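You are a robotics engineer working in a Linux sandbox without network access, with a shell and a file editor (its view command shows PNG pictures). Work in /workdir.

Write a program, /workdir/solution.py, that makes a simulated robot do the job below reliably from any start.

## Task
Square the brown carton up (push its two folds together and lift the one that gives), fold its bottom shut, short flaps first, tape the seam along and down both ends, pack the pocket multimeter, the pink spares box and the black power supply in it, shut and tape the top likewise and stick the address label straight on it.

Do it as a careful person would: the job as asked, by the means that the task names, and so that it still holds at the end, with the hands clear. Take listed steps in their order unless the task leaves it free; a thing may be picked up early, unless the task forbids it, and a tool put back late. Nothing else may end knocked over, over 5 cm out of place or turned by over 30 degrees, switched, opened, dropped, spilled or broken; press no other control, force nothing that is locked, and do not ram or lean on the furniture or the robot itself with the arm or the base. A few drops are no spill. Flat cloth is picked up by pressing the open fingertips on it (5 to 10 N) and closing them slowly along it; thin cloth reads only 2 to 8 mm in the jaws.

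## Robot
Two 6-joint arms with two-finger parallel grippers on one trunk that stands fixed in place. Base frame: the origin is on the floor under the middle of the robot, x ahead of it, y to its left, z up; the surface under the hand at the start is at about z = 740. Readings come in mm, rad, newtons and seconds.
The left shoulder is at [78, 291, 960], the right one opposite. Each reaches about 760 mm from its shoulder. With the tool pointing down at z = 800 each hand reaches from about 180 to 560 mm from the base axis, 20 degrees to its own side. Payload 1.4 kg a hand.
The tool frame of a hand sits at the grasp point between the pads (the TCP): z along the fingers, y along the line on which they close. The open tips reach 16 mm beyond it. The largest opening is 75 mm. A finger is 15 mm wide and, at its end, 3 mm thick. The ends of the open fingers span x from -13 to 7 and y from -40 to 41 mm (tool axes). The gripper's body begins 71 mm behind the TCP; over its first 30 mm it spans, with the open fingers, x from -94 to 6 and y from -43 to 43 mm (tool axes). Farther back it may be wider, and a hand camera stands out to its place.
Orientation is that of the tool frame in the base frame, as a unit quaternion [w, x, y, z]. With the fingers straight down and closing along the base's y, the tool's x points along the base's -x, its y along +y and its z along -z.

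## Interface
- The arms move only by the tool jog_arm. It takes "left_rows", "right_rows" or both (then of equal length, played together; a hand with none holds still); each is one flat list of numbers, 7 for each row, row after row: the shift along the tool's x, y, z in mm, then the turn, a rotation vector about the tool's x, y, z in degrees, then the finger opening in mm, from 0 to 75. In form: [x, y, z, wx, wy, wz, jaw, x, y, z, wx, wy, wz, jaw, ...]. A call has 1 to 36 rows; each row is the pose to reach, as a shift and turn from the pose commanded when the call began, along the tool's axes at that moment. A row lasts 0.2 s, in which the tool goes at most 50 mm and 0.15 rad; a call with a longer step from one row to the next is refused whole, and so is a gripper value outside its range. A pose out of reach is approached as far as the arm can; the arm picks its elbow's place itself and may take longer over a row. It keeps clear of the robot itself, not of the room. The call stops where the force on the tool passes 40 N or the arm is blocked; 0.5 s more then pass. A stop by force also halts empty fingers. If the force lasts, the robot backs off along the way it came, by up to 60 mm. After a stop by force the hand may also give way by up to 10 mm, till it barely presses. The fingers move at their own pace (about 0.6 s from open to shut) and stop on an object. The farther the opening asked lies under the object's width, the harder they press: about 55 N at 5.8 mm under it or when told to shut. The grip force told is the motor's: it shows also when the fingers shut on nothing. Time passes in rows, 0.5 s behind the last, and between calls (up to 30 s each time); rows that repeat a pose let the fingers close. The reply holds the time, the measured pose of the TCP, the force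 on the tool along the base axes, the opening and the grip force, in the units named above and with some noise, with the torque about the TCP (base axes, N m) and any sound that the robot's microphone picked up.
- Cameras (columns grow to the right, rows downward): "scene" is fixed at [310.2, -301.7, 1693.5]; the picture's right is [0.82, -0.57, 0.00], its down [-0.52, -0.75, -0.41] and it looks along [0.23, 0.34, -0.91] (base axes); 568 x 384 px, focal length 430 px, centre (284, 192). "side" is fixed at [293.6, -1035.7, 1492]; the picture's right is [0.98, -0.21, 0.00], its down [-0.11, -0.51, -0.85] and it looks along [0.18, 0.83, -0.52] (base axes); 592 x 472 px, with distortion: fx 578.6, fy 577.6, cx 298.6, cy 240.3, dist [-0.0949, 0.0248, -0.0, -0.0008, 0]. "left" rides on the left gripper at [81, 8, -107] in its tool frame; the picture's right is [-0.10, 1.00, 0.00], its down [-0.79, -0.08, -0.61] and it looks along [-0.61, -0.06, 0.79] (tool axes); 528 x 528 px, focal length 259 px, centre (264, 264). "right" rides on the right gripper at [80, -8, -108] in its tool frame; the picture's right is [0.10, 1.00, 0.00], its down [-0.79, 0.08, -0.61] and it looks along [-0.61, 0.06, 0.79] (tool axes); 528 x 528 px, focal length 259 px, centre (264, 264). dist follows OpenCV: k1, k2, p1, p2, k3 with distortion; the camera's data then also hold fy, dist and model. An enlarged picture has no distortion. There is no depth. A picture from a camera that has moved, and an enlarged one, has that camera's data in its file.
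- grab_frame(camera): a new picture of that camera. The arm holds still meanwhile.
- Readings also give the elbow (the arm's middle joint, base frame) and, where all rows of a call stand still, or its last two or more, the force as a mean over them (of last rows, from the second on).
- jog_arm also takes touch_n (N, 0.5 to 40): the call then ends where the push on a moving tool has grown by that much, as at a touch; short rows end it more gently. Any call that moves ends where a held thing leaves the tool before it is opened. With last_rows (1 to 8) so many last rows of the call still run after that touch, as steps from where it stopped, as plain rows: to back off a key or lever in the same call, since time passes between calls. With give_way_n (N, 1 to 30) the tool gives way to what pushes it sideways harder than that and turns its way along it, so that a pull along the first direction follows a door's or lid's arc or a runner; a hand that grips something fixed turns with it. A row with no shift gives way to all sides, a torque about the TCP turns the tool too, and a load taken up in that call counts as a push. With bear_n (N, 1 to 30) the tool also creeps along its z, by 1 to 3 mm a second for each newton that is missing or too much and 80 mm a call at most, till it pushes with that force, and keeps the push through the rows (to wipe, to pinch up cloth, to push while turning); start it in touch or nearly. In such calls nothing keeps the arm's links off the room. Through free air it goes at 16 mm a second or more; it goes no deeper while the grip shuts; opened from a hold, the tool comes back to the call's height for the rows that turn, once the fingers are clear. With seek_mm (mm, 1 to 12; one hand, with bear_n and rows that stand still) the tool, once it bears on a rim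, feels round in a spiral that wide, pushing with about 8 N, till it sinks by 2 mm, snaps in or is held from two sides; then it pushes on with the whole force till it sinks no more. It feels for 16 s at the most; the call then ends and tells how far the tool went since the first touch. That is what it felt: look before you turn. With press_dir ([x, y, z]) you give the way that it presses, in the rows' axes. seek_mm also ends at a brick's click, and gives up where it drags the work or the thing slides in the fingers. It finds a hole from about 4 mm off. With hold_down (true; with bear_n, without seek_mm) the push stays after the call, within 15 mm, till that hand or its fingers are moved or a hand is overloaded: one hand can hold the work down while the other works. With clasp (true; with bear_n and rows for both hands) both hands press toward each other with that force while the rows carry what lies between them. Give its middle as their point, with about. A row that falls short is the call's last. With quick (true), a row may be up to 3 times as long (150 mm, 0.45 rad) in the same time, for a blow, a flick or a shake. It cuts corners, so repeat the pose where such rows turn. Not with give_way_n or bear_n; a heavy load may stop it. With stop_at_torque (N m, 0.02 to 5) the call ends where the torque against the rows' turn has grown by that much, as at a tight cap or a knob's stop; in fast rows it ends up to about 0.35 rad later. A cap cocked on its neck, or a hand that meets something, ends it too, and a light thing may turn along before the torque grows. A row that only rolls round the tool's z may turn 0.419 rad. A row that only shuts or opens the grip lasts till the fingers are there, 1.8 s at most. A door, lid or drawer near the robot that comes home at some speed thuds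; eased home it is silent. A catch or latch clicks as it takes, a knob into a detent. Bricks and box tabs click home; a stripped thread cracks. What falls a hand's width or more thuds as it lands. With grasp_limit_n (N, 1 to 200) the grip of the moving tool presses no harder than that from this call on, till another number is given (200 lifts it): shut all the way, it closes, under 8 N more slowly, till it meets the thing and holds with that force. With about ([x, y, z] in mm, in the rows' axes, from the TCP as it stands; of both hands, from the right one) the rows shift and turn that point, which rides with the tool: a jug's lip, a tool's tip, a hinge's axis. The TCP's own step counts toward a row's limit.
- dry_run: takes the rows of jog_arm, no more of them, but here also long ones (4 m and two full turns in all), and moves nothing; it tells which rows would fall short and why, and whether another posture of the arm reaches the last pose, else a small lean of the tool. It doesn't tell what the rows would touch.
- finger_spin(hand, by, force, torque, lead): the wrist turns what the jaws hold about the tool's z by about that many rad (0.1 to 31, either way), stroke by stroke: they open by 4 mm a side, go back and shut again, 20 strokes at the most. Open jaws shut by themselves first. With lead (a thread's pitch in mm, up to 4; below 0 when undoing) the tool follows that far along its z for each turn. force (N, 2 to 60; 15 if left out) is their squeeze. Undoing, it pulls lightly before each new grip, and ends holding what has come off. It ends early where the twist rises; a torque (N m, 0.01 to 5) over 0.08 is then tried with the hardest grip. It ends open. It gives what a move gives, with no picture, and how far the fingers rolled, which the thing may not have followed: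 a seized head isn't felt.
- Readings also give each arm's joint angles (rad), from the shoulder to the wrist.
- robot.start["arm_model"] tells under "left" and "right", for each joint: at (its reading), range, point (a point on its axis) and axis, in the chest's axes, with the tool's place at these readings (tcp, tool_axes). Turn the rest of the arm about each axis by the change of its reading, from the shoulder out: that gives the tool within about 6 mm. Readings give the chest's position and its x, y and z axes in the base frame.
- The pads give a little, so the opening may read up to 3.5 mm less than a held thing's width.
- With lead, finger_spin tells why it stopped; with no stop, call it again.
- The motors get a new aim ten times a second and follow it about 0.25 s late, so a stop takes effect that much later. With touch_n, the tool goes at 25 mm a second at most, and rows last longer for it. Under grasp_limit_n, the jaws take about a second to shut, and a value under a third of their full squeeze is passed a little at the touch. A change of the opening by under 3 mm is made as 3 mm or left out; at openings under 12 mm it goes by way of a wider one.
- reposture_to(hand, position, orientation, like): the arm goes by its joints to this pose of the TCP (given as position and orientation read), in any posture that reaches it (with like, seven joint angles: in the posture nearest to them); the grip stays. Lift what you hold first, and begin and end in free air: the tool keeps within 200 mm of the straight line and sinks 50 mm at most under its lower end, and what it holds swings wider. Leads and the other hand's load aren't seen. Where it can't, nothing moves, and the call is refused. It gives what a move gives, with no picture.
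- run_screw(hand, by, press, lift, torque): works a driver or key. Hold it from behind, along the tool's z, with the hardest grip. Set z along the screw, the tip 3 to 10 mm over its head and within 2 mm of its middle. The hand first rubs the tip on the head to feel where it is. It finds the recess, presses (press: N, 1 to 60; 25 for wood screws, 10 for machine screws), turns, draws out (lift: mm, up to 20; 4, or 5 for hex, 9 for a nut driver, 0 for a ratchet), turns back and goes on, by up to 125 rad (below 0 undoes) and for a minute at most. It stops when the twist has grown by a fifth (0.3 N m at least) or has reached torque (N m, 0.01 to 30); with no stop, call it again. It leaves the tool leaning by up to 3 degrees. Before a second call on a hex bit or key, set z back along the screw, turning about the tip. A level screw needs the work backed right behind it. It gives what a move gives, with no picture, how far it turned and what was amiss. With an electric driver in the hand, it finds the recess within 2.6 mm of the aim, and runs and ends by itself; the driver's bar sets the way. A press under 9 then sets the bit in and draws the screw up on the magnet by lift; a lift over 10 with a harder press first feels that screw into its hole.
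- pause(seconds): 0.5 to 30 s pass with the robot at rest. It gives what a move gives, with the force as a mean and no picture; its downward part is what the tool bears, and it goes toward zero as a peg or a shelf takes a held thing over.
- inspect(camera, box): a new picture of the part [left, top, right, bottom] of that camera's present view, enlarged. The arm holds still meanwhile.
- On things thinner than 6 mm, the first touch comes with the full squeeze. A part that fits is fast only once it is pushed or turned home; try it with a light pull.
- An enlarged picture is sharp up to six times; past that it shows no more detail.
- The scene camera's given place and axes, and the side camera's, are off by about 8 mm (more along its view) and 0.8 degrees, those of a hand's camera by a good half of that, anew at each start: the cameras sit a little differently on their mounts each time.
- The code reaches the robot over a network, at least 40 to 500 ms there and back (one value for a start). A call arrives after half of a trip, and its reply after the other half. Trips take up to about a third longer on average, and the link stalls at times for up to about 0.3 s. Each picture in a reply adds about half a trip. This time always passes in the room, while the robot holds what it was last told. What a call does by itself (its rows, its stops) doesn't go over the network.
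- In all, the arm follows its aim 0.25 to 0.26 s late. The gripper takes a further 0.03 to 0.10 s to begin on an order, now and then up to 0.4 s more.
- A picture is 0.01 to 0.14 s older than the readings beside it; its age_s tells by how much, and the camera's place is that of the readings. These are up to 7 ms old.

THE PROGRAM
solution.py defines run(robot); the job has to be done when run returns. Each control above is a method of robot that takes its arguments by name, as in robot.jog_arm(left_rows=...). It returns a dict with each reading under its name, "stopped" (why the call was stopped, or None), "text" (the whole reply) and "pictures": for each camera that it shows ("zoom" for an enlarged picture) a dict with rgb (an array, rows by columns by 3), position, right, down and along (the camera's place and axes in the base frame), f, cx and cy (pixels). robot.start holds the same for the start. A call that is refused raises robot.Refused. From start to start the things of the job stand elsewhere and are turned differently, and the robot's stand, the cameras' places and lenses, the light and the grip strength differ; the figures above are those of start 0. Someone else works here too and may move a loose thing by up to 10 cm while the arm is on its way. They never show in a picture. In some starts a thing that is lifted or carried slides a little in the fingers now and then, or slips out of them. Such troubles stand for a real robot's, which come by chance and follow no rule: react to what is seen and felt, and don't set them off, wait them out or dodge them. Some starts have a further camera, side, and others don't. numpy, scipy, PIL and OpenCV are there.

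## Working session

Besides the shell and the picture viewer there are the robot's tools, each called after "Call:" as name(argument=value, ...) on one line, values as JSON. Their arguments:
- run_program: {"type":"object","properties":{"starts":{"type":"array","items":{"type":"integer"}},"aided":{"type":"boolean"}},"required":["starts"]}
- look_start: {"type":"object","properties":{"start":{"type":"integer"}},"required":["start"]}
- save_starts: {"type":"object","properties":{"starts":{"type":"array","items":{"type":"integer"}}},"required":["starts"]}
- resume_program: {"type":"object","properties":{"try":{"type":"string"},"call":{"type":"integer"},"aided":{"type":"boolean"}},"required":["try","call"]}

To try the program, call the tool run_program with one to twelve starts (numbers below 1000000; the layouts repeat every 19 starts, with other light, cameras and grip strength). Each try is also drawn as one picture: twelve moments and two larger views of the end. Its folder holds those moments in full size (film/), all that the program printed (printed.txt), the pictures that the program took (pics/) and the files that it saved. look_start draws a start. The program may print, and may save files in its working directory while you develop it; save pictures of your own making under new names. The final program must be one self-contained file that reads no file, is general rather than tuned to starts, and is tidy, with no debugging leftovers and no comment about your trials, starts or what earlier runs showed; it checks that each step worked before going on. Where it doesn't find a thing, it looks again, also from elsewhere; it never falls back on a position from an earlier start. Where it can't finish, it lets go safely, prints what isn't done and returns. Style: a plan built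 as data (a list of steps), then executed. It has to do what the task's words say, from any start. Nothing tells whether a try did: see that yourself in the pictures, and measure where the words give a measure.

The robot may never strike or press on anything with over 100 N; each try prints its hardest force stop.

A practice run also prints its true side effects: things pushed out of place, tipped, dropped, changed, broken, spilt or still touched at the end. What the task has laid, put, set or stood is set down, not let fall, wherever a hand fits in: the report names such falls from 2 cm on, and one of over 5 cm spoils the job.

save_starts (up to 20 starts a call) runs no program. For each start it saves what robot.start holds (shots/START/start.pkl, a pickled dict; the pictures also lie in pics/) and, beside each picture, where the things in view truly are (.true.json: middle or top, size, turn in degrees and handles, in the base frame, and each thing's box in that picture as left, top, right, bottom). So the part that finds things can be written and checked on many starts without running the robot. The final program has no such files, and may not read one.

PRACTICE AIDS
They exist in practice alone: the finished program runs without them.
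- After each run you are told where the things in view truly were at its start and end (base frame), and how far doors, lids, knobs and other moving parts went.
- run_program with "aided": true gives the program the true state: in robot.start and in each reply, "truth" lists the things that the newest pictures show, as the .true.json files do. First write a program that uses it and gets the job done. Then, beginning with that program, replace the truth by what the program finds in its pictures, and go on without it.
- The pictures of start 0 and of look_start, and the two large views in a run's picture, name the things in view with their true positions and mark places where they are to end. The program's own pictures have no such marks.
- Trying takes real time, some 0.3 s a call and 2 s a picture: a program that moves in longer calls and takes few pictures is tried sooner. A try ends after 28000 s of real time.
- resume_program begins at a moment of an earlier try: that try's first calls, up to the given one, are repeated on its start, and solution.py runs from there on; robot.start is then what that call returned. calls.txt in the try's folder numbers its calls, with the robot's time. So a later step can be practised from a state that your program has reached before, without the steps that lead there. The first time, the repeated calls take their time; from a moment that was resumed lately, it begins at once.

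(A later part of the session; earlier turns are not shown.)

```bash
cd /workdir && wc -l src/*.py tools/*
```

```text
    112 src/base.py
    130 src/cam.py
    135 src/dev.py
    160 src/edges.py
     93 src/find.py
    180 src/look.py
     99 src/plan.py
    321 src/rig.py
    590 src/steps.py
    173 src/world.py
      0 tools/__pycache__
     59 tools/fake.py
      8 tools/go.py
      3 tools/l.sh
     29 tools/lab.py
     21 tools/layouts.pkl
      5 tools/load.py
      3 tools/logs.sh
     12 tools/mont.py
     16 tools/moves.py
      4 tools/show.sh
   2153 totalwc: tools/__pycache__: Is a directory
```

```bash
cd /workdir && cat src/base.py src/rig.py
```

```text
import collections
import contextlib
import copy
import functools
import itertools
import math
import re
import numpy as np
import cv2
from scipy.optimize import least_squares
from scipy.sparse import coo_matrix
from scipy.sparse.csgraph import connected_components
from scipy.spatial.distance import cdist
from scipy.spatial.transform import Rotation

TABLE = 740.0
UP = np.array([0.0, 0.0, 1.0])
SIDES = ("left", "right")


def vec(*a):
    return np.array(a, float)


def norm(v):
    return math.sqrt(np.dot(v, v))


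def unit(v):
    return np.asarray(v, float) / norm(v)


def cross(a, b):
    return vec(a[1] * b[2] - a[2] * b[1], a[2] * b[0] - a[0] * b[2], a[0] * b[1] - a[1] * b[0])


def cos(deg):
    return math.cos(math.radians(deg))


def sin(deg):
    return math.sin(math.radians(deg))


def rot(axis, deg):
    return Rotation.from_rotvec(unit(axis) * math.radians(deg)).as_matrix()


def rotvec(R):
    return Rotation.from_matrix(R).as_rotvec()


def from_rotvec(w):
    return Rotation.from_rotvec(w).as_matrix()


def from_quat(q):
    return Rotation.from_quat([q[1], q[2], q[3], q[0]]).as_matrix()


def to_quat(R):
    x, y, z, w = Rotation.from_matrix(R).as_quat()
    return [float(w), float(x), float(y), float(z)]


def frame(z, x=None, y=None):
    """Tool axes with the fingers along z and its x (or y) as near as can be to the given one."""
    z = unit(z)
    if x is None:
        x = cross(y, z)
    x = unit(np.asarray(x, float) - z * np.dot(x, z))
    return np.column_stack([x, cross(z, x), z])


def heading(deg):
    a = math.radians(deg)
    return vec(math.cos(a), math.sin(a), 0)


def bearing(v):
    return math.degrees(math.atan2(v[1], v[0]))


def wrap(deg, period=360.0):
    return (deg + period / 2) % period - period / 2


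UPPER, FORE, FORE_BEND, WRIST, HAND, CRANK = 264.0, 252.2, 0.2402, 73.7, 166.6, 43.5
LIMITS = np.array([[-2.58, 3.01], [-1.535, 2.059], [0.035, 3.054], [-1.535, 1.535], [0.035, 3.106], [-2.059, 2.059]])


def joints_for(side, p, R, zero=0.0):
    """Joint angles (elbow up) for a tool pose, and their least distance from a limit (below 0: out of reach)."""
    s = 1.0 if side == "left" else -1.0
    w = p - R[:, 2] * HAND - R[:, 0] * CRANK - vec(60, 300 * s, 960)
    phi = math.atan2(w[1], w[0])
    r, n = vec(math.cos(phi), math.sin(phi), 0), vec(-math.sin(phi), math.cos(phi), 0)
    z = R[:, 2]
    pitch = math.atan2(z @ r, z[2]) % (2 * math.pi)
    link = r * math.sin(pitch) + UP * math.cos(pitch)
    yaw = math.asin(max(-1.0, min(1.0, z @ n)))
    a, b = w @ r - 20 - WRIST * math.sin(pitch), w[2] - WRIST * math.cos(pitch)
    d = math.hypot(a, b)
    c = (d * d - UPPER ** 2 - FORE ** 2) / (2 * UPPER * FORE)
    bend = math.acos(max(-1.0, min(1.0, c)))
    j2 = math.atan2(a, b) - math.atan2(FORE * math.sin(bend), UPPER + FORE * math.cos(bend))
    j3 = bend + FORE_BEND
    x0 = cross(n, link)
    roll = math.atan2(cross(x0, R[:, 0]) @ z, x0 @ R[:, 0])
    q = vec(-s * phi, j2, j3, pitch - j2 - j3, math.pi / 2 + s * yaw, -s * roll)
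    room = min(np.min(q - zero - LIMITS[:, 0]), np.min(LIMITS[:, 1] - q + zero), (UPPER + FORE - d) / 60.0)
    return q, room
class Trouble(Exception):
    """A step did not work out."""


class Pose:
    def __init__(self, p, R=np.eye(3)):
        self.p, self.R = np.array(p, float), np.array(R, float)

    def __matmul__(self, other):
        if isinstance(other, Pose):
            return Pose(self.p + self.R @ other.p, self.R @ other.R)
        return np.asarray(other, float) @ self.R.T + self.p

    def __add__(self, shift):
        return Pose(self.p + shift, self.R)

    def __sub__(self, shift):
        return Pose(self.p - shift, self.R)

    def inv(self):
        return Pose(-self.R.T @ self.p, self.R.T)

    def toward(self, other, t):
        return Pose(self.p + (other.p - self.p) * t, self.R @ from_rotvec(rotvec(self.R.T @ other.R) * t))

    def turned(self, axis, deg, about=None):
        about = self.p if about is None else about
        Q = rot(axis, deg)
        return Pose(about + Q @ (self.p - about), Q @ self.R)

    def gap(self, other):
        """Distance (mm) and angle (degrees) to another pose."""
        return norm(other.p - self.p), math.degrees(norm(rotvec(self.R.T @ other.R)))


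ORIGIN, TIP = Pose((0, 0, 0)), Pose((3, 0, 16))
SPRINGS = vec(330, 280, 250, 11.5, 14, 10)
PLAY = np.radians(vec(0.035, 0.035, 0.035, 0.4, 0.4, 0.4))
FOOT_LEAN = np.radians(vec(0, -0.85, 0))
SWEEP = vec(500, 500, 400, 260, 200, 120)


def shoulder(side):
    return vec(60, 300 if side == "left" else -300, 960)


def pose_for(side, q):
    """The pose of the TCP at these joint angles."""
    s = 1.0 if side == "left" else -1.0
    r, n = heading(math.degrees(-s * q[0])), heading(math.degrees(-s * q[0]) + 90)
    fore, pitch, yaw = q[1] + q[2] - FORE_BEND, q[1] + q[2] + q[3], s * (q[4] - math.pi / 2)
    link = r * math.sin(pitch) + UP * math.cos(pitch)
    w = (shoulder(side) + r * (20 + UPPER * math.sin(q[1]) + FORE * math.sin(fore))
         + UP * (UPPER * math.cos(q[1]) + FORE * math.cos(fore)) + link * WRIST)
    z = link * math.cos(yaw) + n * math.sin(yaw)
    x0 = cross(n, link)
    x = x0 * math.cos(q[5]) - s * cross(z, x0) * math.sin(q[5])
    return Pose(w + z * HAND + x * CRANK, np.column_stack([x, cross(z, x), z]))


def own_weight(side, q):
    """The torques (N m) that the arm's own weight puts on its joints."""
    s = 1.0 if side == "left" else -1.0
    upper, fore, pitch = UPPER * math.sin(q[1]), FORE * math.sin(q[1] + q[2] - FORE_BEND), q[1] + q[2] + q[3]
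    yaw = s * (q[4] - math.pi / 2)
    hand = (WRIST + 50 * math.cos(yaw)) * math.sin(pitch)
    return vec(0, 2.95 * upper + 1.72 * fore + hand, 1.72 * fore + hand, hand, 50 * s * math.sin(yaw) * math.cos(pitch), 0) / 102


def jacobian(side, q, tool=TIP):
    """Shift (m) and turn (rad) of the working point for a radian of each joint."""
    at, columns = pose_for(side, q) @ tool, []
    for k in range(6):
        near = pose_for(side, q + np.eye(6)[k] * 1e-4) @ tool
        D = near.R @ at.R.T
        columns.append(vec(*(near.p - at.p) / 1000, D[2, 1], D[0, 2], D[1, 0]) / 1e-4)
    return np.column_stack(columns)


class Flaws:
    """How an arm differs from its readings: the joints' zeros, the place of its foot and the slip of its camera."""
    SPREAD = vec(0.012, 0.012, 0.015, 0.05, 0.025, 0.03, 11, 3, 3, 0.005, 0.005, 0.004, 3, 3, 9, 0.006, 0.006, 0.006)

    def __init__(self, side, x=np.zeros(18)):
        x, foot = x * self.SPREAD, Pose(shoulder(side))
        self.side, self.zero, self.slip = side, x[:6], Pose(x[12:15], from_rotvec(x[15:]))
        self.base = foot @ Pose(x[6:9], from_rotvec(x[9:12] + FOOT_LEAN)) @ foot.inv()

    def true(self, read, strain=lambda q: 0.0):
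        """The TCP as it truly is when the motors tell read."""
        q = joints_for(self.side, read.p, read.R)[0] + self.zero
        return self.base @ pose_for(self.side, q + PLAY * (own_weight(self.side, q) - strain(q)))

    def joints(self, tcp):
        """The true joint angles for a pose of the TCP, and the room left to their limits."""
        tcp = self.base.inv() @ tcp
        return joints_for(self.side, tcp.p, tcp.R, self.zero)


class Hand:
    """One arm: its working point (tool), where that is to be (goal) and what it is to exert there (push)."""

    def __init__(self, side, rig):
        self.side, self.rig = side, rig
        self.tool, self.load, self.held, self.carried = TIP, None, None, None
        self.flaws, self.push, self.bias = Flaws(side), np.zeros(3), np.zeros(6)
        self.aim, self.goal, self.astray = self.read, self.pose, False
        self.jaw = float(np.clip(self.width, 0, 75))

    @property
    def read(self):
        """The TCP as the motors tell it."""
        return Pose(self.rig.now[self.side + "_position"], from_quat(self.rig.now[self.side + "_orientation"]))

    @property
    def pose(self):
        """The working point as it truly is."""
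        return self.flaws.true(self.read, lambda q: self.strain(q, self.push)) @ self.tool

    @property
    def width(self):
        return self.rig.now[self.side + "_grip_width"]

    @property
    def force(self):
        return np.array(self.rig.now[self.side + "_force"])

    @property
    def miss(self):
        return self.pose.p - self.goal.p

    def use(self, tool, load=None):
        """Work with another point of the hand; load is the weight (N) it carries and its place from that point."""
        self.goal = self.goal @ self.tool.inv() @ tool
        self.tool, self.load, self.bias = tool, load, np.zeros(6)

    def joints(self, pose):
        return self.flaws.joints(pose @ self.tool.inv())[0]

    def posed(self, q):
        return self.flaws.base @ pose_for(self.side, q) @ self.tool

    def reach(self, pose):
        return self.flaws.joints(pose @ self.tool.inv())[1]

    def balls(self, pose=None, jaw=None):
        return arm_balls(self.side, (pose or self.goal) @ self.tool.inv(), self.jaw if jaw is None else jaw, self.carried)

    def room(self, pose, jaw=None, but=(), alone=False):
        """How far the arm would be from the things around it and, unless alone, from the other arm."""
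        balls = self.balls(pose, jaw)
        room = clearance(balls, self.rig.things(*but))
        room = min(room, np.min(balls[:-FOREARM_BALLS, 0] - balls[:-FOREARM_BALLS, 3]) - TRUNK_FRONT)
        other = self.rig.right if self is self.rig.left else self.rig.left
        return room if alone else min(room, apart(balls, other.balls()) - 10)

    def ease(self, pose, jaw=None, axes=np.eye(3), near=None, **things):
        """Turn a pose about its working point no more than it takes to be in reach and clear of things."""
        boxes = [b for group in {**self.rig.world, **things}.values() for b in group if b.distance(pose.p) < 420]
        turned = lambda w: Pose(pose.p, pose.R @ from_rotvec(w @ axes))

        def lacks(w):
            balls = self.balls(turned(w), jaw)
            need = np.minimum(0.16 * np.linalg.norm(balls[:, :3] - pose.p, axis=1) - 4, 15) + balls[:, 3]
            room = np.min([b.distance(balls[:, :3]) for b in boxes], axis=0)
            return np.concatenate([w * 8, [100 * max(0.0, 0.17 - self.reach(turned(w)))], np.maximum(need - room, 0)])

        first = np.zeros(len(axes)) if near is None else axes @ rotvec(pose.R.T @ near.R)
        return turned(least_squares(lacks, first, x_scale=0.1, max_nfev=25, ftol=1e-3).x)

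    def strain(self, q, push):
        """The joint torques that it takes to exert push and to bear the load."""
        if not self.load and not push.any():
            return np.zeros(6)
        weight, place = self.load or (0.0, np.zeros(3))
        torque = cross((pose_for(self.side, q) @ self.tool).R @ place / 1000, UP * weight)
        return jacobian(self.side, q, self.tool).T @ vec(*push + UP * weight, *torque)

    def command(self, goal, push):
        """The TCP pose to ask for, so that the springy joints leave the working point at goal."""
        q = self.joints(goal)
        give = self.strain(q, push) * (1 / SPRINGS + PLAY) - PLAY * own_weight(self.side, q)
        return pose_for(self.side, q - self.flaws.zero + self.bias + give)

    def trim(self, *held, gain=0.9):
        """Correct for what the hand missed its goal by, except along the directions in which something holds it."""
        for n in held:
            self.goal = self.goal + n * (n @ self.miss)
        q = self.joints(self.goal)
        J = jacobian(self.side, q, self.tool)
        slip = vec(*-self.miss / 1000, *rotvec(self.goal.R @ self.pose.R.T))
        free = np.eye(6) - sum(np.outer(vec(*n, 0, 0, 0), vec(*n, 0, 0, 0)) for n in held)
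        give = free @ (J / SPRINGS) @ J.T @ free
        self.bias = self.bias + gain * J.T @ np.linalg.solve(give + np.eye(6) * 1e-5, free @ slip) / SPRINGS


class Rig:
    """The robot, moved by poses in the base frame."""

    def __init__(self, robot):
        self.robot, self.now = robot, robot.start
        self.left, self.right = Hand("left", self), Hand("right", self)
        self.hands = {"left": self.left, "right": self.right}
        self.world = {"table": [TABLE_TOP], "stand": STAND}

    def things(self, *but):
        return [box for name, boxes in self.world.items() if name not in but for box in boxes]

    def go(self, *keys, speed=200.0, turn=40.0, rest=2, **options):
        """Move through keys ({side: pose, side_push: force, side_jaw: opening}); returns why it stopped, or None."""
        hands = [h for s, h in self.hands.items() if any(k.startswith(s) for key in keys for k in key)]
        rows = {h.side: [] for h in hands}
        last = {h.side: h.aim for h in hands}
        for key in keys:
            ends = {h.side: (key.get(h.side, h.goal), key.get(h.side + "_push", h.push)) for h in hands}
            gaps = [h.goal.gap(ends[h.side][0]) for h in hands]
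            parts = max([1] + [math.ceil(max(d / 120, a / 25)) for d, a in gaps])
            for k in range(1, parts + 1):
                aims = {h.side: h.command(h.goal.toward(ends[h.side][0], k / parts),
                                          h.push + (ends[h.side][1] - h.push) * k / parts) for h in hands}
                step, swing = min(48.0, key.get("speed", speed) * 0.2), min(8.2, key.get("turn", turn) * 0.2)
                n = max([key.get("rows", 1)] + [math.ceil(max(d / step, a / swing) - 1e-6)
                                                for d, a in (last[s].gap(aims[s]) for s in aims)])
                for h in hands:
                    jaw = key.get(h.side + "_jaw", h.jaw)
                    rows[h.side] += [(last[h.side].toward(aims[h.side], (i + 1) / n), jaw) for i in range(n)]
                last = aims
            for h in hands:
                h.goal, h.push = ends[h.side]
                h.jaw = key.get(h.side + "_jaw", h.jaw)
        return self.play({s: r + r[-1:] * rest for s, r in rows.items()}, **options)

    def move(self, *keys, **options):
        why = self.go(*keys, **options)
        if why:
            raise Trouble(f"a hand was stopped: {why}")

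    def play(self, rows, **options):
        for first in range(0, max(len(r) for r in rows.values()), 36):
            args = {}
            for s, r in rows.items():
                back, flat = self.hands[s].aim.inv(), []
                for pose, jaw in r[first:first + 36]:
                    step = back @ pose
                    flat += [*step.p, *np.degrees(rotvec(step.R)), np.clip(jaw, 0, 75)]
                args[s + "_rows"] = [round(float(x), 4) for x in flat]
            self.now = self.robot.jog_arm(**args, **options)
            short = [float(a) + 100 * float(b) for a, b in re.findall(r"short by ([\d.]+) mm and ([\d.]+) rad", self.now["text"])]
            why = self.now["stopped"] or ("out of reach" if max(short, default=0) > 9 else None)
            for s, r in rows.items():
                hand = self.hands[s]
                hand.astray = hand.astray or bool(why or short)
                hand.aim = hand.read if why else r[first:first + 36][-1][0]
                if why:
                    hand.push, hand.bias = np.zeros(3), np.zeros(6)
                    hand.goal = hand.pose
            if why:
                return why
        return None

    def way(self, side, goal, jaw):
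        """Poses that lead the hand to goal through free air: trees grown in the joints from both ends, then straightened."""
        hand, dice = self.hands[side], np.random.default_rng(0)
        jaw = max(jaw, hand.jaw)
        ends = [hand.joints(p) for p in (hand.goal, goal)]
        rooms = [hand.room(p, jaw) - 2 for p in (hand.goal, goal)]
        length = lambda a, b: np.linalg.norm((a - b) * SWEEP, axis=-1)
        steps = lambda a, b: np.linspace(a, b, 2 + int(length(a, b) / 18))[1:]

        def free(q):
            return hand.room(hand.posed(q), jaw) >= min([22.0] + [r + 0.08 * length(q, e) for r, e in zip(rooms, ends)])

        def grow(tree, to):
            route = min(tree, key=lambda route: length(route[-1], to))
            for q in itertools.takewhile(free, steps(route[-1], to)):
                route = route + [q]
                tree.append(route)
            return route

        trees = [[[q]] for q in ends]
        routes = [grow(trees[0], ends[1]), [ends[1]]]
        for k in itertools.count():
            if length(routes[0][-1], routes[1][-1]) < 1e-6:
                break
            if k > 1500:
                raise Trouble(f"no free way for the {side} hand")
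            q = ends[0] + (ends[1] - ends[0]) * dice.uniform() + dice.normal(0, 0.25 + min(k, 300) / 600, 6)
            routes[k % 2] = grow(trees[k % 2], np.clip(q, LIMITS[:, 0] + 0.25, LIMITS[:, 1] - 0.15))
            routes[1 - k % 2] = grow(trees[1 - k % 2], routes[k % 2][-1])
        route = routes[0] + routes[1][-2::-1]
        for _ in range(40 if k else 0):
            i, j = sorted(dice.integers(0, len(route), 2))
            if j > i + 2 and all(free(q) for q in steps(route[i], route[j])):
                route[i + 1:j + 1] = list(steps(route[i], route[j]))
        return [hand.posed(q) for q in route[2:-1:2]] + [goal]

    def travel(self, side, goal, jaw=None, speed=230.0, **options):
        """Move one hand through free air."""
        hand = self.hands[side]
        jaw = hand.jaw if jaw is None else jaw
        hand.bias = np.zeros(6)
        keys = [{side: p, side + "_push": np.zeros(3), side + "_jaw": jaw} for p in self.way(side, goal, jaw)]
        self.move(*keys, speed=speed, **options)
        if hand.astray:
            with contextlib.suppress(self.robot.Refused):
                self.now = self.robot.reposture_to(hand=side, position=hand.aim.p.tolist(), orientation=to_quat(hand.aim.R),
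                                                   like=self.now[side + "_joint angles"])
                hand.astray = False

    def let_go(self, *sides):
        """Stop pushing, and leave the hands where they are."""
        for side in sides:
            self.hands[side].bias = np.zeros(6)
        self.go({**{s: Pose(self.hands[s].pose.p, self.hands[s].goal.R) for s in sides}, **{s + "_push": np.zeros(3) for s in sides}},
                speed=80, rest=0)

    def grip(self, side, opening, **options):
        return self.go({side + "_jaw": opening}, rest=1, **options)

    def pause(self, seconds=0.5):
        self.now = self.robot.pause(seconds=seconds)
```

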